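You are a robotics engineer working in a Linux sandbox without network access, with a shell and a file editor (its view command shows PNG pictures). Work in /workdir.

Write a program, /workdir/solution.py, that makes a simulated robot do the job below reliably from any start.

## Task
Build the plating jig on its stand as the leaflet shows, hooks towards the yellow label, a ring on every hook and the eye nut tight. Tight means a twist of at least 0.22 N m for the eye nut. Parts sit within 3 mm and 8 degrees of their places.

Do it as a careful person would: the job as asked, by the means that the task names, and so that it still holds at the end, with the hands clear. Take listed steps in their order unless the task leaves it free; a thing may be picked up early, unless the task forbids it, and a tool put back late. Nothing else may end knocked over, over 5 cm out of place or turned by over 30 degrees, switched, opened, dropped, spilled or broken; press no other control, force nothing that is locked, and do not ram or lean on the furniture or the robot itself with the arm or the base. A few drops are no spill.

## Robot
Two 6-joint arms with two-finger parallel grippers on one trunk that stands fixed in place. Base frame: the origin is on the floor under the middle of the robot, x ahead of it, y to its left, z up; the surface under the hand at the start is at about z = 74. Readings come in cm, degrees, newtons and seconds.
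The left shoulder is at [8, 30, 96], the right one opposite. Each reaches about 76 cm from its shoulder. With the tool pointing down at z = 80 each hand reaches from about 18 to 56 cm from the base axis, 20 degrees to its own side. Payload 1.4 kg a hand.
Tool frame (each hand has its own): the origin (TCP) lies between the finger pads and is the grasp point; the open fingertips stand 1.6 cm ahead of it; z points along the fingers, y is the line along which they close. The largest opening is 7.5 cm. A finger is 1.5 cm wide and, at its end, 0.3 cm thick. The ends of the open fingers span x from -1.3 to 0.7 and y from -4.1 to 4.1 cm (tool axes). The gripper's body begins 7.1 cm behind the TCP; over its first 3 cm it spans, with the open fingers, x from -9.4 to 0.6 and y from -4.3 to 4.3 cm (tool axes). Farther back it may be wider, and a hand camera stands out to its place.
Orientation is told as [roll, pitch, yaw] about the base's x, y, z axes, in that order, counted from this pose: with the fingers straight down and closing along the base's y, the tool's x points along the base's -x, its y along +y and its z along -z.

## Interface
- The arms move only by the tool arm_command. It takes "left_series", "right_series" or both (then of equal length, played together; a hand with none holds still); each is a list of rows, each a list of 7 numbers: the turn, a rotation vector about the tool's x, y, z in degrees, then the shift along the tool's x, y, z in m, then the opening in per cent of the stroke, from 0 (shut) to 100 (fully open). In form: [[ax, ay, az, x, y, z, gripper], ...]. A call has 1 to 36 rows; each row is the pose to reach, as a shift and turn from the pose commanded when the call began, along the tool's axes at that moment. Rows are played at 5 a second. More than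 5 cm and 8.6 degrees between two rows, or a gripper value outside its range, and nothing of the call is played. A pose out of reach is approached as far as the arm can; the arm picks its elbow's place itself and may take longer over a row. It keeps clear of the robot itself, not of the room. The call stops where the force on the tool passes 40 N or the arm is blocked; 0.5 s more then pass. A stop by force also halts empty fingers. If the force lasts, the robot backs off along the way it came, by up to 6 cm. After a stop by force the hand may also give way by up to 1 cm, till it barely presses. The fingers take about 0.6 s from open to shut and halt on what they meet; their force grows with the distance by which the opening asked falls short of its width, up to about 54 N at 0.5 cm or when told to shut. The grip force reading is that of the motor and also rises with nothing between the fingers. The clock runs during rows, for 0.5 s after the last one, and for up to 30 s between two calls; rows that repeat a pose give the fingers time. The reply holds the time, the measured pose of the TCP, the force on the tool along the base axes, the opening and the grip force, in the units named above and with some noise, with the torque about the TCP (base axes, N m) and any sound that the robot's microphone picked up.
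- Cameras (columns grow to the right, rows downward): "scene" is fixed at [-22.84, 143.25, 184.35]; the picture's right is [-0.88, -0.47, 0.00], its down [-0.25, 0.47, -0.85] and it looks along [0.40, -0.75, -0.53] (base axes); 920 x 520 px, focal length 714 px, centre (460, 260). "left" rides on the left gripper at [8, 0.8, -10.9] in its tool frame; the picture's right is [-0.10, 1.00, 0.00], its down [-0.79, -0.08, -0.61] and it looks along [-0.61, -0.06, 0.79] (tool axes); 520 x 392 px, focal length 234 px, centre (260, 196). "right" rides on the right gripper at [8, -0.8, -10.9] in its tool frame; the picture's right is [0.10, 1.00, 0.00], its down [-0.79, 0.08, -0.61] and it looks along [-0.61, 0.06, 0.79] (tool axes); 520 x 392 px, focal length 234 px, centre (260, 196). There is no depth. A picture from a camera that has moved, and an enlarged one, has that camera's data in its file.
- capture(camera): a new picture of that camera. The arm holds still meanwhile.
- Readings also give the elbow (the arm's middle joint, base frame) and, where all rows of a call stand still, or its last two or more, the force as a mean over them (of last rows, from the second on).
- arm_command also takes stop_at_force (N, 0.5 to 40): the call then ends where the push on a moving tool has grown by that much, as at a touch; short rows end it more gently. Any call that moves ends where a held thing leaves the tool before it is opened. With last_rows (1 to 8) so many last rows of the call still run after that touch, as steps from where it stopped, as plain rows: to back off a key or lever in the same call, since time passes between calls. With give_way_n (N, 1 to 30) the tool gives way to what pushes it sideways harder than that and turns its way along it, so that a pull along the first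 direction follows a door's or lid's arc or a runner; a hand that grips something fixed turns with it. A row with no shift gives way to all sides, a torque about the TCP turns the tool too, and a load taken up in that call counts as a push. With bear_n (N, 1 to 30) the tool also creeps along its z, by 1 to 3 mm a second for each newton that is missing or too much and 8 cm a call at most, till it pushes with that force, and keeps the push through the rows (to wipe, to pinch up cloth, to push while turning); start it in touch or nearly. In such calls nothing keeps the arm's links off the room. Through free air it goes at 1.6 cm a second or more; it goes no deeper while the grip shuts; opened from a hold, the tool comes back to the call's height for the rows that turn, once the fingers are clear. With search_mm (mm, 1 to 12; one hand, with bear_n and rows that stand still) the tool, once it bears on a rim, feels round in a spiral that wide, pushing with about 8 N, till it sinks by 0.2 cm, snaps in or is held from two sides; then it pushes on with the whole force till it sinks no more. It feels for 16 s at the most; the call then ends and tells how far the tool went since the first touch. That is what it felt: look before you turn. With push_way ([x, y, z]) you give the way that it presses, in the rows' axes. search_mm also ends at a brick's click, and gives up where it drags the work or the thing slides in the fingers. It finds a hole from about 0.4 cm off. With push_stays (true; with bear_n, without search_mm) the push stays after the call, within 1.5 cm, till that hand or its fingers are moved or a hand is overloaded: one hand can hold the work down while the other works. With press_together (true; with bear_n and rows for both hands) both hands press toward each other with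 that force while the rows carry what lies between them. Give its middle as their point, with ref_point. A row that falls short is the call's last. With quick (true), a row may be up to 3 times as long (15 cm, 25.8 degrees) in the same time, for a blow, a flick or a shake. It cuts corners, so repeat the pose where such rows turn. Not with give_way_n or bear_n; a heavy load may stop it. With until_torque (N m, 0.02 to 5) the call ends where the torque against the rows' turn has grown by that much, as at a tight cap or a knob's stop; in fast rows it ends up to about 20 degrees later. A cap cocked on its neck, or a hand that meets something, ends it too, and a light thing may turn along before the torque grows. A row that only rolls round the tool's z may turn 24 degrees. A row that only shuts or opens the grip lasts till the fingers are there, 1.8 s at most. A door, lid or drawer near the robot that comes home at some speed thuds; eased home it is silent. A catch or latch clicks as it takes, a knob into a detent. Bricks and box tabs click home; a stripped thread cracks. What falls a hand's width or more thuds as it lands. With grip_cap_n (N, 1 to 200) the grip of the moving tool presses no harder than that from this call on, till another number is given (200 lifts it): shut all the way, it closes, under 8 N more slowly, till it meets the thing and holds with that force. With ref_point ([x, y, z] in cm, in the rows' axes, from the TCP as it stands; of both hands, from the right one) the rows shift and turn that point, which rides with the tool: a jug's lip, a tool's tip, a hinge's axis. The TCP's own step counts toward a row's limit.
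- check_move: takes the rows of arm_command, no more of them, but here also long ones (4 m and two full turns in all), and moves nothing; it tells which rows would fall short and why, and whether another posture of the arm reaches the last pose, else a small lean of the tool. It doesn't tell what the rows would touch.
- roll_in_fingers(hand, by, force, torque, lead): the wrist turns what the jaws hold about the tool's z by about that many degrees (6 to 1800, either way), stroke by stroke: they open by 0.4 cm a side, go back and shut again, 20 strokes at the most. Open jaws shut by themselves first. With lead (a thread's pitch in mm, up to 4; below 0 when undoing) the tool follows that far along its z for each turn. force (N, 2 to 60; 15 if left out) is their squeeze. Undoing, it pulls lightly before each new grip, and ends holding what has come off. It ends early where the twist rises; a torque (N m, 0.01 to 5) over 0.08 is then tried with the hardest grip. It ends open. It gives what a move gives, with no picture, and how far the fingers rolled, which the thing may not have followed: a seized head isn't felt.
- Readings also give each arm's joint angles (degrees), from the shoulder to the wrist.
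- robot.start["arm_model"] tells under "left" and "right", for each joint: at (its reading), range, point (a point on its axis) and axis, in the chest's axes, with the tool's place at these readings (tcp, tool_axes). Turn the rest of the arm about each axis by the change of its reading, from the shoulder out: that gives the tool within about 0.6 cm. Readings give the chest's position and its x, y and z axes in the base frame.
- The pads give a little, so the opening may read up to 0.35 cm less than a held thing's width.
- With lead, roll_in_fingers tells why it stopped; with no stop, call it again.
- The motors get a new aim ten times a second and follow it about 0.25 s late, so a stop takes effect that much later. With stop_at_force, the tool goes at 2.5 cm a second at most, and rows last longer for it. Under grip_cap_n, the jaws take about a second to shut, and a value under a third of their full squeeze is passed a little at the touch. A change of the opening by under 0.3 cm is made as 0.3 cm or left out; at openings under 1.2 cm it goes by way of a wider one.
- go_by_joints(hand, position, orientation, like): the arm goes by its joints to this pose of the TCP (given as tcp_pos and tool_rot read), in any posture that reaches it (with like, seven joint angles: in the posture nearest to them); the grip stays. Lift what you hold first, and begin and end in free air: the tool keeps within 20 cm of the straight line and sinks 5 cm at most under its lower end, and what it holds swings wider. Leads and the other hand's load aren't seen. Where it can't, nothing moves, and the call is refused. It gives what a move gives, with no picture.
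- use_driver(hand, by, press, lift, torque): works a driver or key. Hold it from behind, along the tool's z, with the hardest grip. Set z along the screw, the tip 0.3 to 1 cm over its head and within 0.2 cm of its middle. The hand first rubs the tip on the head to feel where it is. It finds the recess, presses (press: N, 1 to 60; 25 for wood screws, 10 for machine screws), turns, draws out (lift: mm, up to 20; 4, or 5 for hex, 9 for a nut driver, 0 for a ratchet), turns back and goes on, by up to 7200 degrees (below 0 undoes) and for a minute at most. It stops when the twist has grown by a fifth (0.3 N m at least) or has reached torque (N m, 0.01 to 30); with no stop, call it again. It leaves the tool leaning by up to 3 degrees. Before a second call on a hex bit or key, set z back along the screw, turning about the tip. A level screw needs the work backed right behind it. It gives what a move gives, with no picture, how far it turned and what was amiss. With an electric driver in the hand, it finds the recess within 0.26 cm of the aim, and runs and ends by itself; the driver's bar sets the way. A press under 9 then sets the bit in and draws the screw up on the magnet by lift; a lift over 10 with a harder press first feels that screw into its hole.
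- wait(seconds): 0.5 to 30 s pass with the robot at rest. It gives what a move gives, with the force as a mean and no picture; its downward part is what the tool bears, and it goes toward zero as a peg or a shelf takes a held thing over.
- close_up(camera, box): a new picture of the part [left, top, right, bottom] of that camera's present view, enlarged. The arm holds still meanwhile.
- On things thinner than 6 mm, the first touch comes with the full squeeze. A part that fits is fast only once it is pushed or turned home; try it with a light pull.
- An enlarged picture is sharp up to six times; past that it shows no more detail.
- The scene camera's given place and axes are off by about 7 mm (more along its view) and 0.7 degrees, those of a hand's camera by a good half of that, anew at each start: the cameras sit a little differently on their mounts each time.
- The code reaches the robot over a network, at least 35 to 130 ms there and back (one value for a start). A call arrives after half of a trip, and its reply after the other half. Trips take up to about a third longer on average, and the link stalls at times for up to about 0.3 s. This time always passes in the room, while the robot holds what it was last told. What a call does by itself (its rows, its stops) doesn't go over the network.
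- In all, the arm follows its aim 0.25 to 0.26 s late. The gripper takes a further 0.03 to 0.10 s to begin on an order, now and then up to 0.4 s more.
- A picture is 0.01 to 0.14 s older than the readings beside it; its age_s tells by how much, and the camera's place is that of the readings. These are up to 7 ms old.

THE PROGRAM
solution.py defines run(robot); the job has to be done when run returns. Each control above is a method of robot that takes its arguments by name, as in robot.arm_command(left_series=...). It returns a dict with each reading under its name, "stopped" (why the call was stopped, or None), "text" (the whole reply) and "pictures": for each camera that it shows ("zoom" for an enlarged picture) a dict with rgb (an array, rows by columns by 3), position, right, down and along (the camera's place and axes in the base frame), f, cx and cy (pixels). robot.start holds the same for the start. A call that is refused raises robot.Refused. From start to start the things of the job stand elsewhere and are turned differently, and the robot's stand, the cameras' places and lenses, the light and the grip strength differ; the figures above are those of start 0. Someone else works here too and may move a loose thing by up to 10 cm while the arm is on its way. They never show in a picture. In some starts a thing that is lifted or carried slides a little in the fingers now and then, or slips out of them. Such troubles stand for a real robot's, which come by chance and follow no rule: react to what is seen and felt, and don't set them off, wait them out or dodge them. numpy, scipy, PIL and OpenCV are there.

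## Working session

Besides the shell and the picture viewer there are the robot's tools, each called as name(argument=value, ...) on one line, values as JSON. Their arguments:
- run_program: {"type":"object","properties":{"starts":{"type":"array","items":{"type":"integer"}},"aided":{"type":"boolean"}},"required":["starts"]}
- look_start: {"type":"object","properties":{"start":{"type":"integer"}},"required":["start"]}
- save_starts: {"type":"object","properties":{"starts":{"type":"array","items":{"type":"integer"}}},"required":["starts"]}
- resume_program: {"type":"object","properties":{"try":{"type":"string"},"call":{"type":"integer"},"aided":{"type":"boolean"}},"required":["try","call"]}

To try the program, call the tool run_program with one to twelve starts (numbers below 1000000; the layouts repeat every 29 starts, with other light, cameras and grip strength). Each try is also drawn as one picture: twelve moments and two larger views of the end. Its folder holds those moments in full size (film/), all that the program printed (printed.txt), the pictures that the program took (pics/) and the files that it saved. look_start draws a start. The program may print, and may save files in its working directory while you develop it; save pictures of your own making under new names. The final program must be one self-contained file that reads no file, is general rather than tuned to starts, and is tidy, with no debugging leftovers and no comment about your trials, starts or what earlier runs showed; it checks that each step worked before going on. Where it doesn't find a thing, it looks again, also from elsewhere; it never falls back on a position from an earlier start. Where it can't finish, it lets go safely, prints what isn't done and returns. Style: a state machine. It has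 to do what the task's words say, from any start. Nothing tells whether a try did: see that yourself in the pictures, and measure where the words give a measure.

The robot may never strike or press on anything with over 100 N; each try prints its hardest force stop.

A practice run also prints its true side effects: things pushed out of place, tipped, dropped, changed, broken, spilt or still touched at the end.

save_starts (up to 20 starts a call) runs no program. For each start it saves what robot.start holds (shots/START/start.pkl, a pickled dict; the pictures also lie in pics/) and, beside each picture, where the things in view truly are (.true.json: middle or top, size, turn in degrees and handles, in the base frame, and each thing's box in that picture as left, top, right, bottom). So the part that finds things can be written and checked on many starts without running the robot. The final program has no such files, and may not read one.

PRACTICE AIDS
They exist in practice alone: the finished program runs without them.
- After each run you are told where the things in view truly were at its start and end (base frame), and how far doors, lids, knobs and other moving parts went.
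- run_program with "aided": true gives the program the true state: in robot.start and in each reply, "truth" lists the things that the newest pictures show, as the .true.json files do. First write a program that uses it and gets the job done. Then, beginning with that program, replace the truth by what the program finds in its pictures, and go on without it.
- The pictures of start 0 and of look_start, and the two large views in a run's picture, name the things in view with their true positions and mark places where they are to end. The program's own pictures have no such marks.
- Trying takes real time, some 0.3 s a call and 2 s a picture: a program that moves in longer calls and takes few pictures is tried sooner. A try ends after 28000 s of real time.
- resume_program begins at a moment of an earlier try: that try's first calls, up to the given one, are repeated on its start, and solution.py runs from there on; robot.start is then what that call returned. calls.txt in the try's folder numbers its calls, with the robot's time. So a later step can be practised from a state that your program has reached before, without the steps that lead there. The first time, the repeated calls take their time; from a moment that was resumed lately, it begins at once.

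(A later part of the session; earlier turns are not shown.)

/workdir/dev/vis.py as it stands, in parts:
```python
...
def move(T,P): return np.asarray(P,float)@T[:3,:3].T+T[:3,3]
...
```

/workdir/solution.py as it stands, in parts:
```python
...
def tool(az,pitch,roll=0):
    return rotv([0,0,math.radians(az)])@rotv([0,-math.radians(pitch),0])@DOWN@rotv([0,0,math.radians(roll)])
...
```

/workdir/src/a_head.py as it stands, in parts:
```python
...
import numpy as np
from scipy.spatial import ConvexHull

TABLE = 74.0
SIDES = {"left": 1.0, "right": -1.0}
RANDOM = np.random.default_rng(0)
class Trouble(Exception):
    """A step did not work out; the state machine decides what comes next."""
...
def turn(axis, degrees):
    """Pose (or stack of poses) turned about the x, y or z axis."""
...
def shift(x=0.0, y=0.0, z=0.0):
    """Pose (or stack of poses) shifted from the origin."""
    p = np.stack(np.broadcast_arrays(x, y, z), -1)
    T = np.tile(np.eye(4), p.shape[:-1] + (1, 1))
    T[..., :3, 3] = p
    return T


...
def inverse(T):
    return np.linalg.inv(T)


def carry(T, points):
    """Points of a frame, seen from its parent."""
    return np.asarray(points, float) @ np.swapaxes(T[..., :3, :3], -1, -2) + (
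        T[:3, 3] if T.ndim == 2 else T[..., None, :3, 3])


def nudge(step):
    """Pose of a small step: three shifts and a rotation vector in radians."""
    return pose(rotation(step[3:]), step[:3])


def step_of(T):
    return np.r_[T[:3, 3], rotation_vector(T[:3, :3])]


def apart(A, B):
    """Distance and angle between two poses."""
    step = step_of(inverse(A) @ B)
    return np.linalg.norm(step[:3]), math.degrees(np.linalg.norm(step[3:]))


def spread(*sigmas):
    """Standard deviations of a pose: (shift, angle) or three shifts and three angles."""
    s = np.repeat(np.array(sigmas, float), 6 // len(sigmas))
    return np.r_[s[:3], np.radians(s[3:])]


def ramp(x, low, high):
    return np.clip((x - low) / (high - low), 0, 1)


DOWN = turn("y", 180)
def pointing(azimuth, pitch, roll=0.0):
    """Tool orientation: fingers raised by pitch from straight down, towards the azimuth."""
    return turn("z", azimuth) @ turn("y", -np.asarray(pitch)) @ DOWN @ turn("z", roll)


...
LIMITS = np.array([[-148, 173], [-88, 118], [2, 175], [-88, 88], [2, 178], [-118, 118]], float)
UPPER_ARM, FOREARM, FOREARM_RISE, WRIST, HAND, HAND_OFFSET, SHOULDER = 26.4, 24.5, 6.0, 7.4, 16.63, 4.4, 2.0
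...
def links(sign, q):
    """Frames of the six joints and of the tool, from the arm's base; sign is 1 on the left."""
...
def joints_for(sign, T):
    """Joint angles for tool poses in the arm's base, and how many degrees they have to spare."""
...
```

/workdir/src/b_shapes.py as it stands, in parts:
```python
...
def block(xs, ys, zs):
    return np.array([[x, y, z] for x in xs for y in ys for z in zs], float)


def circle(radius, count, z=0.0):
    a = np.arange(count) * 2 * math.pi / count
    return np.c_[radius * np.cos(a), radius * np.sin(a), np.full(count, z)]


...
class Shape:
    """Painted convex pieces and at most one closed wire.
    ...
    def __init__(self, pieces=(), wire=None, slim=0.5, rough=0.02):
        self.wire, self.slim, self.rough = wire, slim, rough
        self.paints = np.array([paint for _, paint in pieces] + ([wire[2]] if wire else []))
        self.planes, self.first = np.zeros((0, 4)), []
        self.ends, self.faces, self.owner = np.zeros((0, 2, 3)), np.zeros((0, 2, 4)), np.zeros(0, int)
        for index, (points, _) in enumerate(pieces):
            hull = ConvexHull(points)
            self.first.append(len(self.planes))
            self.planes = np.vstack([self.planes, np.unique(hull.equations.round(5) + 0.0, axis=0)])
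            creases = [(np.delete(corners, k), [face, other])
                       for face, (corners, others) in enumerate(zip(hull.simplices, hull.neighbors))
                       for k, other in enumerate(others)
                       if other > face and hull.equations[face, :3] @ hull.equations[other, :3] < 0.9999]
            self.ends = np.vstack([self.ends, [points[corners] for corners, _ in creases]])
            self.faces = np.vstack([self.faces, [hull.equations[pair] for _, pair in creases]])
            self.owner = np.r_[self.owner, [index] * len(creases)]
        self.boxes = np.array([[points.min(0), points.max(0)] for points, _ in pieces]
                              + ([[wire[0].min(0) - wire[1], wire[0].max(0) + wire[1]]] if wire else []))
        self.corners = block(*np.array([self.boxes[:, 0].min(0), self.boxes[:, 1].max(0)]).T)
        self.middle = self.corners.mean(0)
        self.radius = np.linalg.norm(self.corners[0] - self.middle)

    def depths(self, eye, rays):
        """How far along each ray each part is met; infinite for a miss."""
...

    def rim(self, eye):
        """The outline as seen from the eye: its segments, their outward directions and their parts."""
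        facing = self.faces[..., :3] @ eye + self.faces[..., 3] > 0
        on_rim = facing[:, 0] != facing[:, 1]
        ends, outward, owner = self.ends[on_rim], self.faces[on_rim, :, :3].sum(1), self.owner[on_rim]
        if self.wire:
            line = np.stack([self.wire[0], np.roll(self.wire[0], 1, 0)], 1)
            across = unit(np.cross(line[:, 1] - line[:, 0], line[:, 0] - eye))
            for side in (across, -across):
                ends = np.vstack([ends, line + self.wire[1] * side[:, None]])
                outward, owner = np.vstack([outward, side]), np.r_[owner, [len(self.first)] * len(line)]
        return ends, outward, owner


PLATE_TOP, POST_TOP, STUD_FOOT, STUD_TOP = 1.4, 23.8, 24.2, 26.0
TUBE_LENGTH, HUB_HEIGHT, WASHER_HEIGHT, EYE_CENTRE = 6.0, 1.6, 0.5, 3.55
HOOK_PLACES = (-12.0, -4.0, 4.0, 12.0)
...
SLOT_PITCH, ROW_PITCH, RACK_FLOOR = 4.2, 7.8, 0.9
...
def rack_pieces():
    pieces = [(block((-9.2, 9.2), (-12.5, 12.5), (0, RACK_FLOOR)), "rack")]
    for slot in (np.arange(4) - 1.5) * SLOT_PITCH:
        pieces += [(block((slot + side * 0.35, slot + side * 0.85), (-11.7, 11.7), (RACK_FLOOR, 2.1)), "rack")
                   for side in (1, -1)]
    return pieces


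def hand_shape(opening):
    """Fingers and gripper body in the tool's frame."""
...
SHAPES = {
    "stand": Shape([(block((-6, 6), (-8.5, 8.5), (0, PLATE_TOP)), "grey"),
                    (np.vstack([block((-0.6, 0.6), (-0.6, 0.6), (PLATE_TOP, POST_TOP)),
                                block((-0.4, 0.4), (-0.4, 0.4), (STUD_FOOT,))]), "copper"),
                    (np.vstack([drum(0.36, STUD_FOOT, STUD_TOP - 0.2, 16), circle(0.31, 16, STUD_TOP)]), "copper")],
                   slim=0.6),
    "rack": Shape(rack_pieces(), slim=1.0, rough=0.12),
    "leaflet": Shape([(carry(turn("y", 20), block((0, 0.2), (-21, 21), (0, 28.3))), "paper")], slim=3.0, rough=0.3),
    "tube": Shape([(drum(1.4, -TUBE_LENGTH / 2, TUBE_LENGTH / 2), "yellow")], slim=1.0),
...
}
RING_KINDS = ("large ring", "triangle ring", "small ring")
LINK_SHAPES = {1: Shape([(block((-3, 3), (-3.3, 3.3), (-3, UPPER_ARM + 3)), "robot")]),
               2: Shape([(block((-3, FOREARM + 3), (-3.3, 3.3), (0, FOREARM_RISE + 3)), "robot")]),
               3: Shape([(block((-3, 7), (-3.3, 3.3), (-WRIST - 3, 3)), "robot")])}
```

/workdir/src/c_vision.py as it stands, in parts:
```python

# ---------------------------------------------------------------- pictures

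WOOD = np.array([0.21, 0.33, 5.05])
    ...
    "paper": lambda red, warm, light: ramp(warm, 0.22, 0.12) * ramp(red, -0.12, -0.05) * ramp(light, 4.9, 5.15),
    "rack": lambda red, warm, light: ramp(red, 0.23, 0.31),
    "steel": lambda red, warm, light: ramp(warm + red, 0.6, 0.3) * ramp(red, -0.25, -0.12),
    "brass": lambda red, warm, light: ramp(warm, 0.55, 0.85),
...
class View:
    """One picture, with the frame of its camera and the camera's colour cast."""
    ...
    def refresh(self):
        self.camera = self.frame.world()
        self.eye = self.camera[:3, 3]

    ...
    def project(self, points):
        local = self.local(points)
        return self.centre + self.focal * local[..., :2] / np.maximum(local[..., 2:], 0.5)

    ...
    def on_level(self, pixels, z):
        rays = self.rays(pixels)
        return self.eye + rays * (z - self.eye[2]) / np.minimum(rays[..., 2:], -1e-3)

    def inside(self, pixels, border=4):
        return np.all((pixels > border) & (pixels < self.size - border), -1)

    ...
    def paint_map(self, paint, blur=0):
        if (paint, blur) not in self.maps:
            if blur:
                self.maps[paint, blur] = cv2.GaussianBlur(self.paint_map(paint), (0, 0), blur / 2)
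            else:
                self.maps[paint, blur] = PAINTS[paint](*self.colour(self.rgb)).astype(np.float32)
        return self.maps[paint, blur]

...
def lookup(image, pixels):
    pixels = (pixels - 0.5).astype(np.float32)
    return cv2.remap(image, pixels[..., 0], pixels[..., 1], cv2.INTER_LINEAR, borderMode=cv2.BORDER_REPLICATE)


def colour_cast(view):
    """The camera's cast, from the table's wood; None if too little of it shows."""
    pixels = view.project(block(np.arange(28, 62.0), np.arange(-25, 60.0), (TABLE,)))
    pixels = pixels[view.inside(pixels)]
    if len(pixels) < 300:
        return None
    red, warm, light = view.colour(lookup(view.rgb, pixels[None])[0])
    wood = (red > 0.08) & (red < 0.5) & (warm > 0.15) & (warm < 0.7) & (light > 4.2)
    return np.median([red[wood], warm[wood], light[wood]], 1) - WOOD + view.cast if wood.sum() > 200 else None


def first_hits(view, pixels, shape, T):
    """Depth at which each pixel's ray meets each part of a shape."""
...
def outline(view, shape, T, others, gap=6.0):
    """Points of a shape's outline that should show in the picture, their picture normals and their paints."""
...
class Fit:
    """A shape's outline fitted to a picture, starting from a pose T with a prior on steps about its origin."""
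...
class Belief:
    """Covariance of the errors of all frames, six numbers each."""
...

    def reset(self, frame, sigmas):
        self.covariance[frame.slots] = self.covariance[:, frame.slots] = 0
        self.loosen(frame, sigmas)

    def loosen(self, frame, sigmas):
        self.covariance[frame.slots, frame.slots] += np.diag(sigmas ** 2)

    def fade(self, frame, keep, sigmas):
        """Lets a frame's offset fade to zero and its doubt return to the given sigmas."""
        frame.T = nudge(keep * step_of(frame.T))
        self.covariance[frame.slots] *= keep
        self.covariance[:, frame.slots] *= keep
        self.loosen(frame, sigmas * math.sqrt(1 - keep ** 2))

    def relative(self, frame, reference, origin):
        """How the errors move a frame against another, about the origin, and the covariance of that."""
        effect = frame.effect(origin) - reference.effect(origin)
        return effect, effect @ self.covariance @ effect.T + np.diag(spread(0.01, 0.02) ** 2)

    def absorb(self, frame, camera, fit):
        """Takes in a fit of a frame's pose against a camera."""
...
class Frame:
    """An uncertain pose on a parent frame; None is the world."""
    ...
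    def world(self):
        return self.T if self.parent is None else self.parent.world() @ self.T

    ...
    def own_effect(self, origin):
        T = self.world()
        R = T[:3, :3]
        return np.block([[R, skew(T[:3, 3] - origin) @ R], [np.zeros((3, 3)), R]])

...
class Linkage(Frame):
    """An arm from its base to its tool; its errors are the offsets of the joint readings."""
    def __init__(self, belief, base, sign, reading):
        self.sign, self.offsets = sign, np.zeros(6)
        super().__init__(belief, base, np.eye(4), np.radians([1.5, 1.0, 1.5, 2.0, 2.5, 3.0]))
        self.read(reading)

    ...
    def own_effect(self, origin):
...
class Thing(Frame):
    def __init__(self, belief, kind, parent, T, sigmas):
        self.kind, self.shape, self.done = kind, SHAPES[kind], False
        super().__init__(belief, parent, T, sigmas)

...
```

```bash
cd /workdir; python - <<'E'
import re
s=open('src/b_shapes.py').read()
s=s.replace('''    def rim(self, eye):''','''    def distance(self, points):
        """Distance of points from the shape, never overstated; negative inside."""
        beyond = np.maximum(self.boxes[:, 0] - points[:, None], points[:, None] - self.boxes[:, 1])
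        distance = np.linalg.norm(np.maximum(beyond, 0), axis=2) + np.minimum(beyond.max(2), 0)
        if self.first:
            faces = np.maximum.reduceat(points @ self.planes[:, :3].T + self.planes[:, 3], self.first, 1)
            distance[:, :len(self.first)] = np.maximum(distance[:, :len(self.first)], faces)
        if self.wire:
            distance[:, -1] = cdist(points, self.wire[0]).min(1) - self.wire[1]
        return distance.min(1)

    def rim(self, eye):''')
s=s.replace('''(block((-9.2, 9.2), (-12.5, 12.5), (0, RACK_FLOOR)), "rack")''','''(block((-8.6, 8.6), (-11.9, 11.9), (0, RACK_FLOOR)), "wood")''')
s=s.replace('''(-11.7, 11.7), (RACK_FLOOR, 2.1)), "rack")''','''(-11.4, 11.4), (RACK_FLOOR, 2.1)), "wood")''')
s=s.replace('Shape(rack_pieces(), slim=1.0, rough=0.12)','Shape(rack_pieces())')
s=s.replace('carry(turn("y", 20), block((0, 0.2), (-21, 21), (0, 28.3)))','carry(turn("y", 30), block((0, 0.2), (-21, 21), (0, 30.7)))')
s=s.replace('''        self.wire, self.slim, self.rough = wire, slim, rough
''','''        self.pieces, self.wire, self.slim, self.rough = pieces, wire, slim, rough
''')
s=s.replace('''RING_KINDS = ("large ring", "triangle ring", "small ring")
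''','''RING_KINDS = ("large ring", "triangle ring", "small ring")
RING_SLOTS = [(kind, shift((slot - 1.5) * SLOT_PITCH, (1 - row) * ROW_PITCH, RACK_FLOOR - SHAPES[kind].corners[0, 2]))
              for row, kind in enumerate(RING_KINDS) for slot in range(4)]
''')
s+='''CHEST = Shape([(block((-20, 9), (-45, 45), (-16, -5)), "robot")])


def hand_balls(opening, sign):
    """Balls that fill the hand, in the tool's frame: centre, radius and extra room wanted."""
    rows = ((1.45, (-0.45, 0.45), 0.12, 0.17, 0), (0.7, (-1.1, -0.35, 0.38), 0.18, 0.22, 0),
            (-0.3, (-1.9, -0.8, 0.3), 0.27, 0.3, 0), (-1.5, (-2.9, -1.3, 0.25), 0.37, 0.4, 0.1),
            (-3.0, (-4.0, -2.0, -0.1), 0.8, 0.7, 0.1), (-4.7, (-5.2, -2.8, -0.4), 1.25, 1.0, 0.2),
            (-6.4, (-8.2, -5.4, -2.8, -0.5), 1.5, 1.2, 0.2))
    balls = [(x, side * (opening / 2 + y), z, radius, room)
             for z, xs, y, radius, room in rows for x in xs for side in (1, -1)]
    balls += [(x, y, -8.05, 1.1, 0.2) for x in (-8.5, -5.8, -3.0, -0.4) for y in (-3.5, -1.75, 0, 1.75, 3.5)]
    balls += [(-HAND_OFFSET, 0, -11.5, 3.3, 0.5), (-HAND_OFFSET, 0, -HAND, 3.8, 0.8), (2, 0, -12, 0.9, 0.3),
              (5, 0, -12, 0.9, 0.3), (8.8, 0.8 * sign, -11.9, 1.7, 0.2)]
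    return np.array(balls)


ARM_BALLS = {1: np.array([(0, 0, z, 4.2, 1.0) for z in (14, 20, UPPER_ARM)]),
             2: np.array([(x, 0, FOREARM_RISE, 3.8, 1.0) for x in (4, 9, 14, 19, FOREARM)]),
             3: np.array([(4, 0, -WRIST, 3.3, 1.0)])}


def load_balls(kind):
    """Balls that fill a carried thing, in its own frame."""
    if kind == "bar":
        balls = [(0, y, 0.75, 0.7) for y in np.linspace(-12.4, 12.4, 19)] + [(0, 0, 0.8, 0.8)]
        balls += [(x, y, 0.7, 0.65) for y in HOOK_PLACES for x in (-1.8, -3.1)]
    elif kind == "tube":
        balls = [(0, 0, z, 1.4) for z in (-1.6, 0, 1.6)]
    elif kind == "nut":
        balls = [(0, 0, 1.2, 1.2), (0, 0, EYE_CENTRE, 1.7)]
    elif kind == "washer":
        balls = [(*point, 0.25) for point in circle(1.15, 8)]
    else:
        balls = [(*point, SHAPES[kind].wire[1]) for point in SHAPES[kind].wire[0][::3]]
    return np.c_[balls, np.zeros(len(balls))]
'''
open('src/b_shapes.py','w').write(s)
s=open('src/a_head.py').read()
s=s.replace('from scipy.spatial import ConvexHull\n','from scipy.sparse.csgraph import shortest_path\nfrom scipy.spatial import ConvexHull\nfrom scipy.spatial.distance import cdist\n')
s=s.replace('''    """Standard deviations of a pose: (shift, angle) or three shifts and three angles."""
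    s = np.repeat(np.array(sigmas, float), 6 // len(sigmas))
    return np.r_[s[:3], np.radians(s[3:])]''','''    """Covariance of a pose from standard deviations: (shift, angle) or three shifts and three angles."""
    s = np.repeat(np.array(sigmas, float), 6 // len(sigmas))
    return np.diag(np.r_[s[:3], np.radians(s[3:])] ** 2)''')
open('src/a_head.py','w').write(s)
s=open('src/c_vision.py').read()
s=s.replace('''    "rack": lambda red, warm, light: ramp(red, 0.23, 0.31),
''','')
s=s.replace('''    def reset(self, frame, sigmas):
        self.covariance[frame.slots] = self.covariance[:, frame.slots] = 0
        self.loosen(frame, sigmas)

    def loosen(self, frame, sigmas):
        self.covariance[frame.slots, frame.slots] += np.diag(sigmas ** 2)

    def fade(self, frame, keep, sigmas):
        """Lets a frame's offset fade to zero and its doubt return to the given sigmas."""''','''    def drop_last(self):
        self.frames.pop()
        self.covariance = self.covariance[:-6, :-6].copy()

    def reset(self, frame, doubt):
        self.covariance[frame.slots] = self.covariance[:, frame.slots] = 0
        self.loosen(frame, doubt)

    def loosen(self, frame, doubt):
        self.covariance[frame.slots, frame.slots] += doubt

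    def fade(self, frame, keep, doubt):
        """Lets a frame's offset fade towards zero and its covariance towards the given one."""''')
s=s.replace('self.loosen(frame, sigmas * math.sqrt(1 - keep ** 2))','self.loosen(frame, doubt * (1 - keep ** 2))')
s=s.replace('np.diag(spread(0.01, 0.02) ** 2)','spread(0.01, 0.02)')
s=s.replace('np.radians([1.5, 1.0, 1.5, 2.0, 2.5, 3.0]))','np.diag(np.radians([1.5, 1.0, 1.5, 2.0, 2.5, 3.0]) ** 2))')
s=s.replace('sigmas','doubt')
s=s.replace('''        self.kind, self.shape, self.done = kind, SHAPES[kind], False
''','''        self.kind, self.shape, self.done, self.lost = kind, SHAPES[kind], False, False
''')
s=s.replace('''    """The camera's cast, from the table's wood; None if too little of it shows."""''','''    """How many samples of the table's wood show, and the camera's cast that they give."""''')
s=s.replace('''    if len(pixels) < 300:
        return None
''','''    if len(pixels) < 300:
        return 0, view.cast
''')
s=s.replace('''    return np.median([red[wood], warm[wood], light[wood]], 1) - WOOD + view.cast if wood.sum() > 200 else None
''','''    if wood.sum() < 200:
        return 0, view.cast
    return wood.sum(), np.median([red[wood], warm[wood], light[wood]], 1) - WOOD + view.cast
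''')
open('src/c_vision.py','w').write(s)
E
cat > src/d_hand.py <<'E'


# ---------------------------------------------------------------- moving an arm

STROKE = 7.5
PLAY = np.array([0.2, 0.03, 0.05, 0.06, 0.08, 0.18])
FRICTION_BAND = np.array([0.5, 0.6, 1.0, 1.0, 0.9, 1.0]) + PLAY


class Slipped(Trouble):
    """The held thing has left the fingers."""


def pose_from_reading(position, angles):
    roll, pitch, yaw = angles
    return shift(*position) @ turn("z", yaw) @ turn("y", pitch) @ turn("x", roll) @ DOWN


def camera_from_picture(picture):
    u, _, v = np.linalg.svd(np.array([picture["right"], picture["down"], picture["along"]]).T)
    return pose(u @ v, picture["position"])


def between(A, B, spacing=1.0):
    """Poses on the straight way from A to B, A left out."""
    distance, angle = apart(A, B)
    step, count = step_of(inverse(A) @ B), int(max(distance, angle / 3) / spacing) + 1
    return np.array([A @ nudge(step * k / count) for k in range(1, count + 1)])


class Hand:
    """One arm. Each joint trails its aim by a bias plus a friction band; both are learnt and led by."""

    def __init__(self, robot, belief, side):
        start = robot.start
        self.robot, self.belief, self.side, self.sign = robot, belief, side, SIDES[side]
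        self.origin = shift(*start["chest position"]) @ shift(6, 30 * self.sign)
        read = pose_from_reading(start[side + "_tcp_pos"], start[side + "_tool_rot"])
        self.reading = joints_for(self.sign, inverse(self.origin) @ read)[0]
        self.joints, self.aim, self.heading = self.reading.copy(), self.reading.copy(), np.zeros(6)
        self.lag = np.c_[np.zeros(6), FRICTION_BAND]
        self.lag_doubt = np.tile(np.diag([0.5, 0.2]) ** 2, (6, 1, 1))
        self.mount = inverse(read) @ camera_from_picture(start["pictures"][side])
        self.base = Frame(belief, None, self.origin, spread(0.8, 1.0))
        self.linkage = Linkage(belief, self.base, self.sign, self.joints)
        self.tool = Frame(belief, self.linkage, np.eye(4), self.wobble())
        self.camera = Frame(belief, self.tool, self.mount, spread(0.4, 0.5))
        self.opening = self.width = STROKE
        self.shapes, self.cast, self.wood_seen = {}, np.zeros(3), 0
        self.load, self.reply = None, start

    def wobble(self):
        """Covariance of the part of the tool's pose error that changes with every move."""
        T = self.linkage.world()
        effect = np.kron(np.eye(2), T[:3, :3].T) @ self.linkage.own_effect(T[:3, 3])
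        return effect @ effect.T * math.radians(0.16) ** 2 + spread(0.09, 0.15)

    def pose(self):
        return self.tool.world()

    def frames(self, joints):
        """World frames of the links and of the tool at these joint angles."""
        frames = [self.base.T @ link for link in links(self.sign, joints + self.linkage.offsets)]
        return frames[:-1] + [frames[-1] @ self.tool.T]

    def solve(self, T):
        """Joint angles that truly bring the tool to T, and the degrees that they have to spare."""
        joints, spare = joints_for(self.sign, inverse(self.base.T) @ T @ inverse(self.tool.T))
        joints = joints - self.linkage.offsets
        return joints, np.minimum(spare, np.minimum(joints - LIMITS[:, 0], LIMITS[:, 1] - joints).min(-1) - 1.5)

    def parts(self):
        """Shapes and poses of the hand and the arm, as they hide things."""
        width = round(self.width, 1)
        if width not in self.shapes:
            self.shapes[width] = hand_shape(width)
        frames = self.frames(self.joints)
        return [(self.shapes[width], frames[-1])] + [(shape, frames[k]) for k, shape in LINK_SHAPES.items()]

    def take_pose(self, read):
        reading = joints_for(self.sign, inverse(self.origin) @ read)[0]
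        moved = np.linalg.norm(reading - self.reading)
        self.joints, self.reading = np.clip(self.joints, reading - PLAY, reading + PLAY), reading
        self.linkage.read(self.joints)
        if moved > 0.25:
            self.belief.fade(self.tool, math.exp(-moved / 25) * (1 - 0.15 * min(moved / 2, 1)), self.wobble())

    def take(self, reply):
        self.reply, self.width = reply, reply[self.side + "_grip_width"]
        self.take_pose(pose_from_reading(reply[self.side + "_tcp_pos"], reply[self.side + "_tool_rot"]))

    def picture(self, box=None):
        reply = self.robot.capture(camera=self.side) if box is None else self.robot.close_up(camera=self.side, box=box)
        picture = reply["pictures"][self.side if box is None else "zoom"]
        self.take_pose(camera_from_picture(picture) @ inverse(self.mount))
        return View(picture, self.camera, self.cast)

    def play(self, aims, **options):
        """Plays joint aims as rows; says whether they all ran."""
        poses = list(links(self.sign, np.vstack([self.aim, aims]))[-1])
        rows = poses[:1]
        for T in poses[1:]:
            distance, angle = apart(rows[-1], T)
            rows += [T] if distance < 4.8 and angle < 8.2 else list(between(rows[-1], T, 2.5))
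        for first in range(0, len(rows) - 1, 36):
            steps = [step_of(inverse(rows[first]) @ T) for T in rows[first + 1:first + 37]]
            series = [[*np.degrees(step[3:]).tolist(), *(step[:3] / 100).tolist(), self.opening / STROKE * 100]
                      for step in steps]
            try:
                self.take(self.robot.arm_command(**{self.side + "_series": series}, **options))
            except self.robot.Refused as refusal:
                raise Trouble(f"a move was refused: {refusal}") from refusal
            if self.reply["stopped"]:
                self.aim, self.heading = self.reading.copy(), np.zeros(6)
                self.lag_doubt[:, 0, 0] += 0.25
                self.check_load()
                return False
            self.aim = joints_for(self.sign, rows[first + len(steps)])[0]
        self.check_load()
        return True

    def check_load(self):
        if self.load is not None and self.opening == 0 and self.width < 0.08:
            raise Slipped(f"the {self.load.kind} slipped out")

    def follow(self, path, pace=1.0, free=True, **options):
        """Runs along joint angles; pace 1 is about 17 cm a second. Only free moves teach the lags."""
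        path = np.vstack([self.joints, path])
        path = np.vstack([np.linspace(a, b, int(np.abs(b - a).max() / 3) + 2)[:-1] for a, b in zip(path, path[1:])]
                         + [path[-1:]])
        tools = links(self.sign, path)[-1]
        spans = [max(d / 3.5, a / 6.5) for d, a in map(apart, tools, tools[1:])]
        clock = np.r_[0, np.cumsum(np.maximum(spans, np.abs(np.diff(path, axis=0)).max(1) / 7))]
        count = int(clock[-1] / pace + 2.3 * min(1.0, math.sqrt(clock[-1] / pace))) + 1
        speeds = np.minimum(np.minimum(np.arange(count) + 1, count - np.arange(count) - 0.4) / 3, 1)
        goals = np.array([np.interp(np.cumsum(speeds) / speeds.sum() * clock[-1], clock, q) for q in path.T]).T
        aims, turned_at, before = [], self.joints.copy(), self.joints
        for goal in goals:
            moving = np.abs(goal - turned_at) > 0.05
            self.heading = np.where(moving, np.sign(goal - turned_at), self.heading)
            turned_at = np.where(moving, goal, turned_at)
            aims.append(goal + self.lag[:, 0] + self.heading * self.lag[:, 1])
        ran = self.play(np.clip(aims + aims[-1:], LIMITS[:, 0] + 0.5, LIMITS[:, 1] - 0.5), **options)
        if ran and free:
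            self.learn_lag(np.maximum(np.abs(goals[-1] - before), np.abs(self.joints - before)))
        return ran

    def learn_lag(self, travel):
        self.lag_doubt[:, 0, 0] += 0.03 ** 2 + (0.006 * np.linalg.norm(travel)) ** 2
        for k in np.flatnonzero(travel > 0.08):
            row = np.array([1, self.heading[k]])
            gain = self.lag_doubt[k] @ row / (row @ self.lag_doubt[k] @ row + 0.06 ** 2)
            self.lag[k] += gain * np.clip(self.aim[k] - self.joints[k] - row @ self.lag[k], -1, 1)
            self.lag_doubt[k] += np.diag([0, 0.01 ** 2]) - np.outer(gain, row @ self.lag_doubt[k])

    def trace(self, poses, pace=0.5, free=True, **options):
        path, spare = self.solve(np.asarray(poses))
        if spare.min() < -1.0:
            raise Trouble("a pose is out of reach")
        return self.follow(path, pace, free, **options)

    def line(self, T, pace=0.5, free=True, **options):
        return self.trace(between(self.pose(), T), pace, free, **options)

    def settle(self, T, tolerance=0.08, pace=0.5):
        """Goes to T through free air and corrects until the readings agree."""
        for _ in range(4):
            distance, angle = apart(self.pose(), T)
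            if distance < tolerance and angle < 6 * tolerance:
                break
            if not self.line(T, pace):
                raise Trouble(f"the arm was stopped: {self.reply['stopped']}")

    def grip(self, opening, rows=2, **options):
        self.opening = opening
        self.play([self.aim] * rows, **options)
        return self.width
E
cat > src/e_bench.py <<'E'


# ---------------------------------------------------------------- finding things

ON_TABLE = spread(1.0, 1.0, 0.02, 0.1, 0.1, 8.0)
IN_SLOT = spread(0.15, 0.08, 0.04, 2.0, 5.0, 2.0)
WANTED = {"stand": 1, "leaflet": 1, "tube": 3, "bar": 3, "nut": 1, "washer": 1, "rack": 1}
FACING_ROBOT = ("stand", "leaflet", "rack")


def resting(kind, fallen=False):
    """Poses in which a kind of thing rests on a level at z = 0."""
    flat = [shift(z=0.21) @ turn("y", 90)]
    upright = {"tube": [shift(z=TUBE_LENGTH / 2)], "washer": [shift(z=WASHER_HEIGHT / 2)]}
    toppled = {"tube": [shift(z=1.4) @ turn("x", 90)], "nut": [shift(z=1.2) @ turn("y", 101)],
               "bar": [shift(z=HUB_HEIGHT) @ turn("x", 180), shift(z=1.4) @ turn("y", 90)]}
    poses = flat if kind in RING_KINDS else upright.get(kind, [np.eye(4)])
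    return poses + toppled.get(kind, []) if fallen else poses


class Template:
    """Points on a resting thing that show its paints, and points beside it that should not."""

    def __init__(self, kind, rest):
        self.kind, self.rest = kind, rest
        parts = [(SHAPES[ring], T) for ring, T in RING_SLOTS[::-1]] if kind == "rack" else [(SHAPES[kind], rest)]
        inner, paints = [], []
        for shape, T in parts:
            for points, paint in shape.pieces:
                count = 1 if paint == "mirror" else int(6 + np.ptp(points, axis=0).max())
                mix = RANDOM.dirichlet(np.full(len(points), 0.12 if count > 1 else 50), count)
                inner += list(carry(T, 0.9 * mix @ points + 0.1 * points.mean(0)))
                paints += ["steel" if paint == "mirror" else paint] * count
            if shape.wire:
                line = carry(T, shape.wire[0][::3])
                line = line[line[:, 2] > 2.6] if kind == "rack" else line
                inner, paints = inner + list(line), paints + [shape.wire[2]] * len(line)
        self.inner, self.paints = np.array(inner), np.array(paints)
        self.source = np.repeat(np.arange(len(inner)), 12)
        room = 0.4 + parts[0][0].slim
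        outer = self.inner[self.source] + RANDOM.normal(size=(len(self.source), 3)) * room * [1.5, 1.5, 0.5]
        distance = np.min([shape.distance(carry(inverse(T), outer)) for shape, T in parts], 0)
        beside = RANDOM.permutation(np.flatnonzero((distance > 0.7 * room) & (outer[:, 2] > 0)))[:len(inner) + 20]
        self.outer, self.source = outer[beside], self.source[beside]

    def likeness(self, view, places):
        """How well the picture matches at each place: x, y and yaw on the table."""
        T = shift(places[:, 0], places[:, 1], TABLE) @ turn("z", places[:, 2])
        inner, outer = view.project(carry(T, self.inner)), view.project(carry(T, self.outer))
        score = np.zeros(len(places))
        for paint in set(self.paints):
            image, own = view.paint_map(paint, 1), self.paints == paint
            weight = 0.25 if paint == "steel" and self.kind == "bar" else 1.0
            seen = (lookup(image, inner[:, own]) * view.inside(inner[:, own], 0)).mean(1)
            score += weight * (seen - lookup(image, outer[:, own[self.source]]).mean(1))
        return score / (1 if self.kind == "bar" else len(set(self.paints)))

    def guesses(self, view, known):
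        """Likely poses, best first, grown from pixels of the first paint that no known thing explains."""
        paint = self.paints[0]
        pixels = RANDOM.permutation(np.argwhere(view.paint_map(paint, 1) > 0.5))[:6000, ::-1] + 0.5
        ground = view.on_level(pixels, TABLE)
        pixels = pixels[(ground[:, 0] > 15) & (np.linalg.norm(ground - view.eye, axis=1) < 150)]
        for shape, T in known:
            pixels = pixels[np.isinf(first_hits(view, pixels, shape, T)).all(1)]
        if len(pixels) < 5:
            return []
        _, cell, crowd = np.unique(pixels // 12, axis=0, return_inverse=True, return_counts=True)
        chance = 1 / crowd[cell.ravel()] ** 0.7
        pixels = RANDOM.choice(pixels, 2500, p=chance / chance.sum())
        anchors = RANDOM.choice(self.inner[self.paints == paint], len(pixels))
        widest = 12 if self.kind in FACING_ROBOT else 180
        yaws = RANDOM.uniform(-widest, widest, len(pixels))
        places = np.c_[(view.on_level(pixels, TABLE + anchors[:, 2:])
                        - carry(turn("z", yaws), anchors[:, None])[:, 0])[:, :2], yaws]
        sway = 40 / SHAPES[self.kind].radius
        for size in (1.0, 0.6, 0.4, 0.25, 0.15, 0):
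            score = self.likeness(view, places) - (places[:, 0] < 15) - (places[:, 0] > 95)
            places, score, best = places[np.argsort(-score)], np.sort(score)[::-1], []
            while len(places) and len(best) < 8 and score[0] > 0.15:
                best.append(places[0])
                far = np.linalg.norm(places[:, :2] - places[0, :2], axis=1) > 2.0
                places, score = places[far], score[far]
            if not best:
                return []
            places = np.repeat(best, 80, 0) + RANDOM.normal(size=(80 * len(best), 3)) * size * [1, 1, sway]
            if self.kind == "bar":
                places[::3, 2] += 180
            places = np.vstack([best, places])
        return [shift(x, y, TABLE) @ turn("z", yaw) @ self.rest for x, y, yaw in best]


class Bench:
    """The two hands, the things on the table, and looking and moving among them."""

    def __init__(self, robot):
        self.belief, self.things, self.templates = Belief(), [], {}
        self.hands = [Hand(robot, self.belief, side) for side in SIDES]
        self.chest = shift(*robot.start["chest position"]) @ shift(6)
        for hand in self.hands:
            view = View(robot.start["pictures"][hand.side], hand.camera, hand.cast)
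            self.learn_cast(hand, view)
            self.fit_fingers(hand, view)

    def all_of(self, kind):
        return [thing for thing in self.things if thing.kind == kind and not thing.lost]

    def solids(self, *left_out):
        return [(thing.shape, thing.world()) for thing in self.things if not thing.lost and thing not in left_out]

    def hiders(self, *left_out):
        return self.solids(*left_out) + [part for hand in self.hands for part in hand.parts()]

    # ------------------------------------------------------------ looking

    def learn_cast(self, hand, view):
        seen, cast = colour_cast(view)
        if seen > hand.wood_seen:
            hand.wood_seen, hand.cast, view.cast, view.maps = seen, cast, cast, {}

    def fit_fingers(self, hand, view):
        shape, T = hand.parts()[0]
        fit = Fit(view, shape, T, self.solids(), self.belief.relative(hand.tool, hand.camera, T[:3, 3])[1])
        if fit.quality > 0.7 and fit.surprise < 25:
            self.belief.absorb(hand.tool, hand.camera, fit)

    def fit(self, view, thing, least=0.5):
        """Fits a thing in a picture and takes the fit in if it is good: True, False, or None if too little shows."""
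        view.refresh()
        T = thing.world()
        prior = self.belief.relative(thing, view.frame, T[:3, 3])[1]
        fit = Fit(view, thing.shape, T, self.hiders(thing), prior)
        thing.last_fit = fit
        if fit.count < 14:
            return None
        good = fit.quality > least - 0.1 * (thing.kind in RING_KINDS) and fit.surprise < 30
        if good:
            self.belief.absorb(thing, view.frame, fit)
        return good

    def zoom_box(self, hand, points, margin):
        """The part of a hand's picture that holds the points with a margin in cm; None if that is all of it."""
        picture = hand.robot.start["pictures"][hand.side]
        view = View(picture, hand.camera, hand.cast)
        pixels = view.project(points)
        pad = margin * view.focal / np.maximum(view.local(points)[:, 2:], 5)
        low, high = np.clip((pixels - pad).min(0), 0, view.size), np.clip((pixels + pad).max(0), 0, view.size)
        size = view.size * max(((high - low) / view.size).max(), 1 / 5)
        corner = np.clip((low + high - size) / 2, 0, view.size - size)
        return None if size[0] > 0.85 * view.size[0] else np.r_[corner, corner + size].round().astype(int).tolist()

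    def look(self, hand, things, points=None, margin=1.2):
        """One enlarged picture of the things (or of these points), and for each whether it was there."""
        if points is None:
            points = np.vstack([carry(thing.world(), thing.shape.corners) for thing in things])
        view = hand.picture(self.zoom_box(hand, points, margin))
        return [self.fit(view, thing) for thing in things]

    def missing(self):
        counts = dict(WANTED, **{kind: 4 for kind in RING_KINDS if self.all_of("rack")})
        return [kind for kind, count in counts.items() if len(self.all_of(kind)) < count]

    def scan(self, hand, fallen=False):
        """A wide picture: refits what is known and looks for what is missing."""
        view = hand.picture()
        self.learn_cast(hand, view)
        for thing in self.things:
            if not thing.lost and thing.kind != "rack":
                self.fit(view, thing, 0.65)
        for kind in self.missing():
            for index, rest in enumerate(resting(kind, fallen)):
                if (kind, index) not in self.templates:
                    self.templates[kind, index] = Template(kind, rest)
                view.refresh()
                if kind in self.missing():
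                    guesses = [inverse(view.camera) @ T for T in self.templates[kind, index].guesses(view, self.hiders())]
                    for seen in guesses[:5]:
                        if kind in self.missing():
                            self.try_guess(hand, view, kind, rest, hand.camera.world() @ seen)

    def try_guess(self, hand, view, kind, rest, T):
        """Accepts a guessed thing if it has room and its outline fits, also in an enlarged picture."""
        ground = T @ inverse(rest)
        T = shift(ground[0, 3], ground[1, 3], TABLE) @ turn("z", math.degrees(math.atan2(ground[1, 0], ground[0, 0]))) @ rest
        middle = carry(T, SHAPES[kind].middle)[None] if kind != "bar" else T[None, :3, 3]
        if any(shape.distance(carry(inverse(place), middle))[0] < 0.6 for shape, place in self.solids()):
            return
        axes = np.kron(np.eye(2), rest[:3, :3].T)
        saved = self.belief.snapshot()
        found = [Thing(self.belief, kind, None, T, axes @ ON_TABLE @ axes.T)]
        if kind == "rack":
            self.belief.reset(found[0], spread(0.4, 0.4, 0.02, 0.1, 0.1, 2.5))
            found += [Thing(self.belief, ring, found[0], slot, IN_SLOT) for ring, slot in RING_SLOTS[::-1]]
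        self.things += found
        if not (self.confirm_rack(hand, found) if kind == "rack" else self.confirm(hand, view, found[0])):
            del self.things[-len(found):]
            self.belief.restore(saved)

    def confirm(self, hand, view, thing):
        if not self.fit(view, thing, 0.55):
            return False
        whole = len(outline(view, thing.shape, thing.world(), [], 5.0)[0])
        in_view = view.inside(view.project(carry(thing.world(), thing.shape.corners)), 0).mean()
        if thing.kind in ("stand", "leaflet"):
            return thing.last_fit.count > 60 and thing.last_fit.quality > 0.65
        return (thing.last_fit.count > 0.75 * whole and in_view > 0.8
                and self.look(hand, [thing])[0] and thing.last_fit.quality > 0.62)

    def confirm_rack(self, hand, found):
        seen = self.look(hand, found[1:])
        return all(seen[:4]) and sum(map(bool, seen)) >= 9

    # ------------------------------------------------------------ keeping clear

    def clearance(self, hand, joints, opening=None, load=None, left_out=(), reach=3.0):
        """Least room round arm and hand at each set of joint angles; load is a kind and its pose in the tool."""
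        frames = hand.frames(np.atleast_2d(joints))
        balls = hand_balls(max(hand.width, hand.opening) if opening is None else opening, hand.sign)
        if load is not None:
            carried = load_balls(load[0])
            balls = np.vstack([balls, np.c_[carry(load[1], carried[:, :3]), carried[:, 3:]]])
        groups = [(frames[-1], balls)] + [(frames[k], part) for k, part in ARM_BALLS.items()]
        centres = np.concatenate([carry(T, part[:, :3]) for T, part in groups], 1)
        radii = np.broadcast_to(np.concatenate([part[:, 3] + part[:, 4] for _, part in groups]), centres.shape[:2])
        room = np.minimum(centres[..., 2] - TABLE - radii, reach)
        solids = self.solids(*left_out) + [(CHEST, self.chest)]
        for shape, T in solids + self.unknown_space():
            local = carry(inverse(T), centres)
            near = (np.abs(local - shape.middle) - shape.corners[-1] + shape.middle).max(-1) < radii + reach
            if near.any():
                room[near] = np.minimum(room[near], shape.distance(local[near]) - radii[near])
        other = self.hands[hand is self.hands[0]]
        frames = other.frames(other.joints)
        theirs = np.vstack([np.c_[carry(T, part[:, :3]), part[:, 3]] for T, part in (
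            (frames[-1], np.array([(0, 0, -1, 5.0), (-4.4, 0, -7, 8.0), (-4.4, 0, -16, 4.5), (8, 0, -12, 3.0)])),
            (frames[1], np.array([(0, 0, 0, 6.0), (0, 0, 7, 5.0)])), *((frames[k], part) for k, part in ARM_BALLS.items()))])
        gaps = (cdist(centres.reshape(-1, 3), theirs[:, :3]) - theirs[:, 3] - 3.0).min(1).reshape(room.shape)
        return np.minimum(room, gaps - radii).min(1)

    def unknown_space(self):
        """Room that may hold tall things which have not been found yet."""
        depth = 41 if not self.all_of("stand") else 58 if not self.all_of("leaflet") else None
        fog = [] if depth is None else [(FOG, shift(depth, 0, TABLE))]
        return fog + ([(MIST, shift(z=TABLE))] if self.missing() else [])

    def route(self, hand, goal, margin=1.5):
        """Waypoints in joint angles to the goal: the shortest free way on a random map."""
        load = None if hand.load is None else (hand.load.kind, hand.load.T)

        def room(joints):
            return self.clearance(hand, joints, load=load, left_out=[hand.load])

        ends = np.array([hand.joints, goal])
        at_ends = room(ends)

        def free(a, b):
            way = np.linspace(a, b, int(np.abs(b - a) @ [1, 1, 0.8, 0.5, 0.4, 0.25] / 1.2) + 2)
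            needed = np.minimum((at_ends - 0.15 + 0.08 * cdist(way, ends)).min(1), margin)
            return np.all(room(way) >= needed)

        if free(*ends):
            return ends[1:]
        for width in (12, 20, 35, 50):
            nodes = ends[0] + RANDOM.uniform(-0.1, 1.1, (120, 1)).clip(0, 1) * (ends[1] - ends[0])
            nodes = nodes + RANDOM.normal(size=(120, 6)) * width * RANDOM.uniform(0.4, 1.2, (120, 1)) - [0, width / 2, 0, 0, 0, 0]
            nodes = nodes[hand.solve(hand.frames(nodes)[-1])[1] > 3]
            nodes = np.vstack([ends, nodes[(room(nodes) > margin + 0.5) & (np.abs(nodes[:, 0]) < 100) & (nodes[:, 2] > 25)]])
            lengths = cdist(*[nodes * [1, 1, 0.8, 0.6, 0.6, 0.4]] * 2) + 10
            lengths[0, 1] = lengths[1, 0] = 0
            checked = set()
            for _ in range(80):
                total, before = shortest_path(lengths, indices=1, return_predecessors=True)
                if np.isinf(total[0]):
                    break
                way = [0]
                while way[-1] != 1:
                    way.append(before[way[-1]])
                for a, b in zip(way, way[1:]):
                    if (a, b) not in checked and not free(nodes[a], nodes[b]):
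                        lengths[a, b] = lengths[b, a] = 0
                        break
                    checked.add((a, b))
                else:
                    return nodes[way[1:]]
        raise Trouble("no free way")

    def travel(self, hand, T):
        goal, spare = hand.solve(T)
        if spare < 0:
            raise Trouble("a pose is out of reach")
        if not hand.follow(self.route(hand, goal), 0.8 if hand.load is not None else 1.0):
            raise Trouble(f"the arm was stopped: {hand.reply['stopped']}")

    def park(self, hand):
        if np.abs(hand.solve(parking(hand))[0] - hand.joints).max() > 5:
            self.travel(hand, parking(hand))

    def viewpoint(self, hand, target, distances, elevations=(40, 75), azimuths=(-70, 70), thing=None):
        """A free tool pose from which the camera sees the target, and the way there in degrees; None if none."""
        count = 300
        offset = target - hand.origin[:3, 3]
        azimuth = math.degrees(math.atan2(offset[1], offset[0])) + RANDOM.uniform(*azimuths, count)
        elevation = RANDOM.uniform(*elevations, count)
        sight = turn("z", azimuth) @ turn("y", elevation)
        eyes = target - sight[:, :3, 0] * RANDOM.uniform(*distances, (count, 1))
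        poses = shift(*eyes.T) @ pointing(azimuth, 68 - elevation) @ shift(*-hand.camera.T[:3, 3])
        joints, spare = hand.solve(poses)
        usable = np.flatnonzero(spare > 5)
        usable = usable[np.argsort(np.abs(joints[usable] - hand.joints).max(1))][:80]
        for k in usable[self.clearance(hand, joints[usable]) > 2] if len(usable) else []:
            ray = target[None] - eyes[k]
            if all(np.all(shape.depths(carry(inverse(T), eyes[k]), ray @ T[:3, :3]) > 0.9) for shape, T in self.solids(thing)):
                return poses[k]
        return None


FOG = Shape([(block((0, 60), (-70, 70), (0, 27)), "unknown")])
MIST = Shape([(block((18, 100), (-70, 110), (0, 7)), "unknown")])


def parking(hand):
    return shift(24, 40 * hand.sign, 108) @ pointing(-10 * hand.sign, 20)
E
python - <<'E'
s=open('/workdir/src/c_vision.py').read()
s=s.replace('''    def drop_last(self):
        self.frames.pop()
        self.covariance = self.covariance[:-6, :-6].copy()
''','''    def snapshot(self):
        return self.covariance.copy(), [(frame, dict(vars(frame))) for frame in self.frames]

    def restore(self, snapshot):
        self.covariance, self.frames = snapshot[0], [frame for frame, _ in snapshot[1]]
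        for frame, state in snapshot[1]:
            vars(frame).update(state)
''')
s=s.replace('''        self.kind, self.shape, self.done, self.lost = kind, SHAPES[kind], False, False
''','''        self.kind, self.shape, self.done, self.lost, self.last_fit = kind, SHAPES[kind], False, False, None
''')
open('/workdir/src/c_vision.py','w').write(s)
E
cat > dev/hooks.py <<'E'


# ================= practice hooks =================
import pickle, time, os, traceback
np.set_printoptions(precision=2, suppress=True, linewidth=200)
class Dev: n=0; calls=0; t=0; log=[]; view=None; bench=None; pend=None; verbose=True
def six(T): return step_of(T)*[1,1,1,57.296,57.296,57.296]
def say(*a): print(f'[{Dev.t:.0f}s c{Dev.calls}]',*a,flush=True)
class Spy:
    def __init__(s,robot): s.r=robot;s.start=robot.start;s.Refused=robot.Refused
    def __getattr__(s,name):
        f=getattr(s.r,name)
        def call(**kw):
            r=f(**kw);Dev.calls+=1;Dev.t=r.get('time',Dev.t)
            if r.get('stopped'): say('STOPPED',r['stopped'])
            for line in r.get('text','').split('\n'):
                if any(w in line.lower() for w in('sound','heard','microphone')): say('  ',line)
            if 'truth' in r: Dev.truth=r['truth']
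            return r
        return call
def flush_picture():
    if Dev.pend is None: return
    view,name,marks=Dev.pend;Dev.pend=None
    im=np.ascontiguousarray(view.rgb[:,:,::-1].astype(np.uint8))
    for px,col in marks:
        for p in px: cv2.circle(im,(int(p[0]),int(p[1])),1,col,-1) if 0 else cv2.rectangle(im,(int(p[0]),int(p[1])),(int(p[0]),int(p[1])+1),col,-1)
    cv2.imwrite(name,np.ascontiguousarray(im[::-1,::-1]),[1,88])
_picture=Hand.picture
def picture(self,box=None):
    flush_picture();v=_picture(self,box);Dev.n+=1;v.n=Dev.n;Dev.pend=(v,f'o{Dev.n:03d}.jpg',[]);return v
Hand.picture=picture
_fit=Bench.fit
def fit(self,view,thing,*a,**k):
    r=_fit(self,view,thing,*a,**k);f=thing.last_fit
    if r is not None:
        if Dev.pend and Dev.pend[0] is view:
            view.refresh();Dev.pend[2].append((view.project(outline(view,thing.shape,thing.world() if r else f.pose,self.hiders(thing),7)[0]),(255,0,255) if r else (0,0,255)))
        if view.focal>280 and Dev.verbose: say(f'  p{getattr(view,"n",0)} {thing.kind} {"ok" if r else "NO"} q{f.quality:.2f} n{f.count} s{f.surprise:.0f}',f.step*[1,1,1,57.3,57.3,57.3])
    return r
Bench.fit=fit
def report(bench):
    for t in bench.things:
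        if t.kind not in RING_KINDS: say(t.kind,six(t.world()))
    for h in bench.hands: say(h.side,h.linkage.offsets,six(h.base.T),'lag',h.lag.T.ravel(),'cast',h.cast)
E
cat > dev/x1.py <<'E'
SPOTS=[(58,12),(40,-15),(36,15),(56,-18),(36,48),(62,48)]
def run(robot):
    robot=Spy(robot);b=Bench(robot);t0=time.process_time()
    for h in b.hands:
        h.line(shift(-8,0,14)@h.pose(),1);b.park(h)
    for rnd in range(2):
      for x,y in SPOTS:
        if not b.missing() and rnd: break
        h=b.hands[y<0];P=np.array([x,y,TABLE]);b.park(b.hands[y>=0])
        T=b.viewpoint(h,P,(38,52),(40,75) if x>45 else (60,80),(-30,30))
        if T is None: say('no view',x,y);continue
        b.travel(h,T);b.scan(h);say('scan',Dev.n,x,y,b.missing(),time.process_time()-t0)
    report(b)
    if b.missing(): return
    # positioning test
    h=b.hands[0];b.park(b.hands[1]);st=b.all_of('stand')[0]
    top=st.world()@shift(z=STUD_TOP);T0=top@shift(-3,0,3)@pointing(0,58);b.travel(h,T0);Dev.verbose=False
    for d in [(0,0,0),(0,.2,0),(0,-.1,0),(.2,-.1,0),(0,0,0),(0,0,-.3),(0,0,-1),(0,.1,-1),(0,0,0),(-.1,0,.1),(0,0,-2),(0,0,0)]:
        T=shift(*d)@T0;e=[]
        for k in range(3): h.line(T);e.append(apart(h.pose(),T))
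        before=inverse(st.world())@h.pose();r=b.look(h,[st],carry(top,[[0,0,0],[0,0,-5]]))
        say(d,np.ravel(e),r,six(inverse(st.world())@h.pose()@inverse(before)@shift(z=26))-[0,0,26,0,0,0])
    say(h.lag.T);flush_picture()
E
cat > mk.sh <<'E'
#!/bin/bash
cd /workdir; cat src/*.py "$@" > solution.py; python -c "import ast;ast.parse(open('solution.py').read())"
E
chmod +x mk.sh; ./mk.sh dev/hooks.py dev/x1.py
```

```text
(no output)
```

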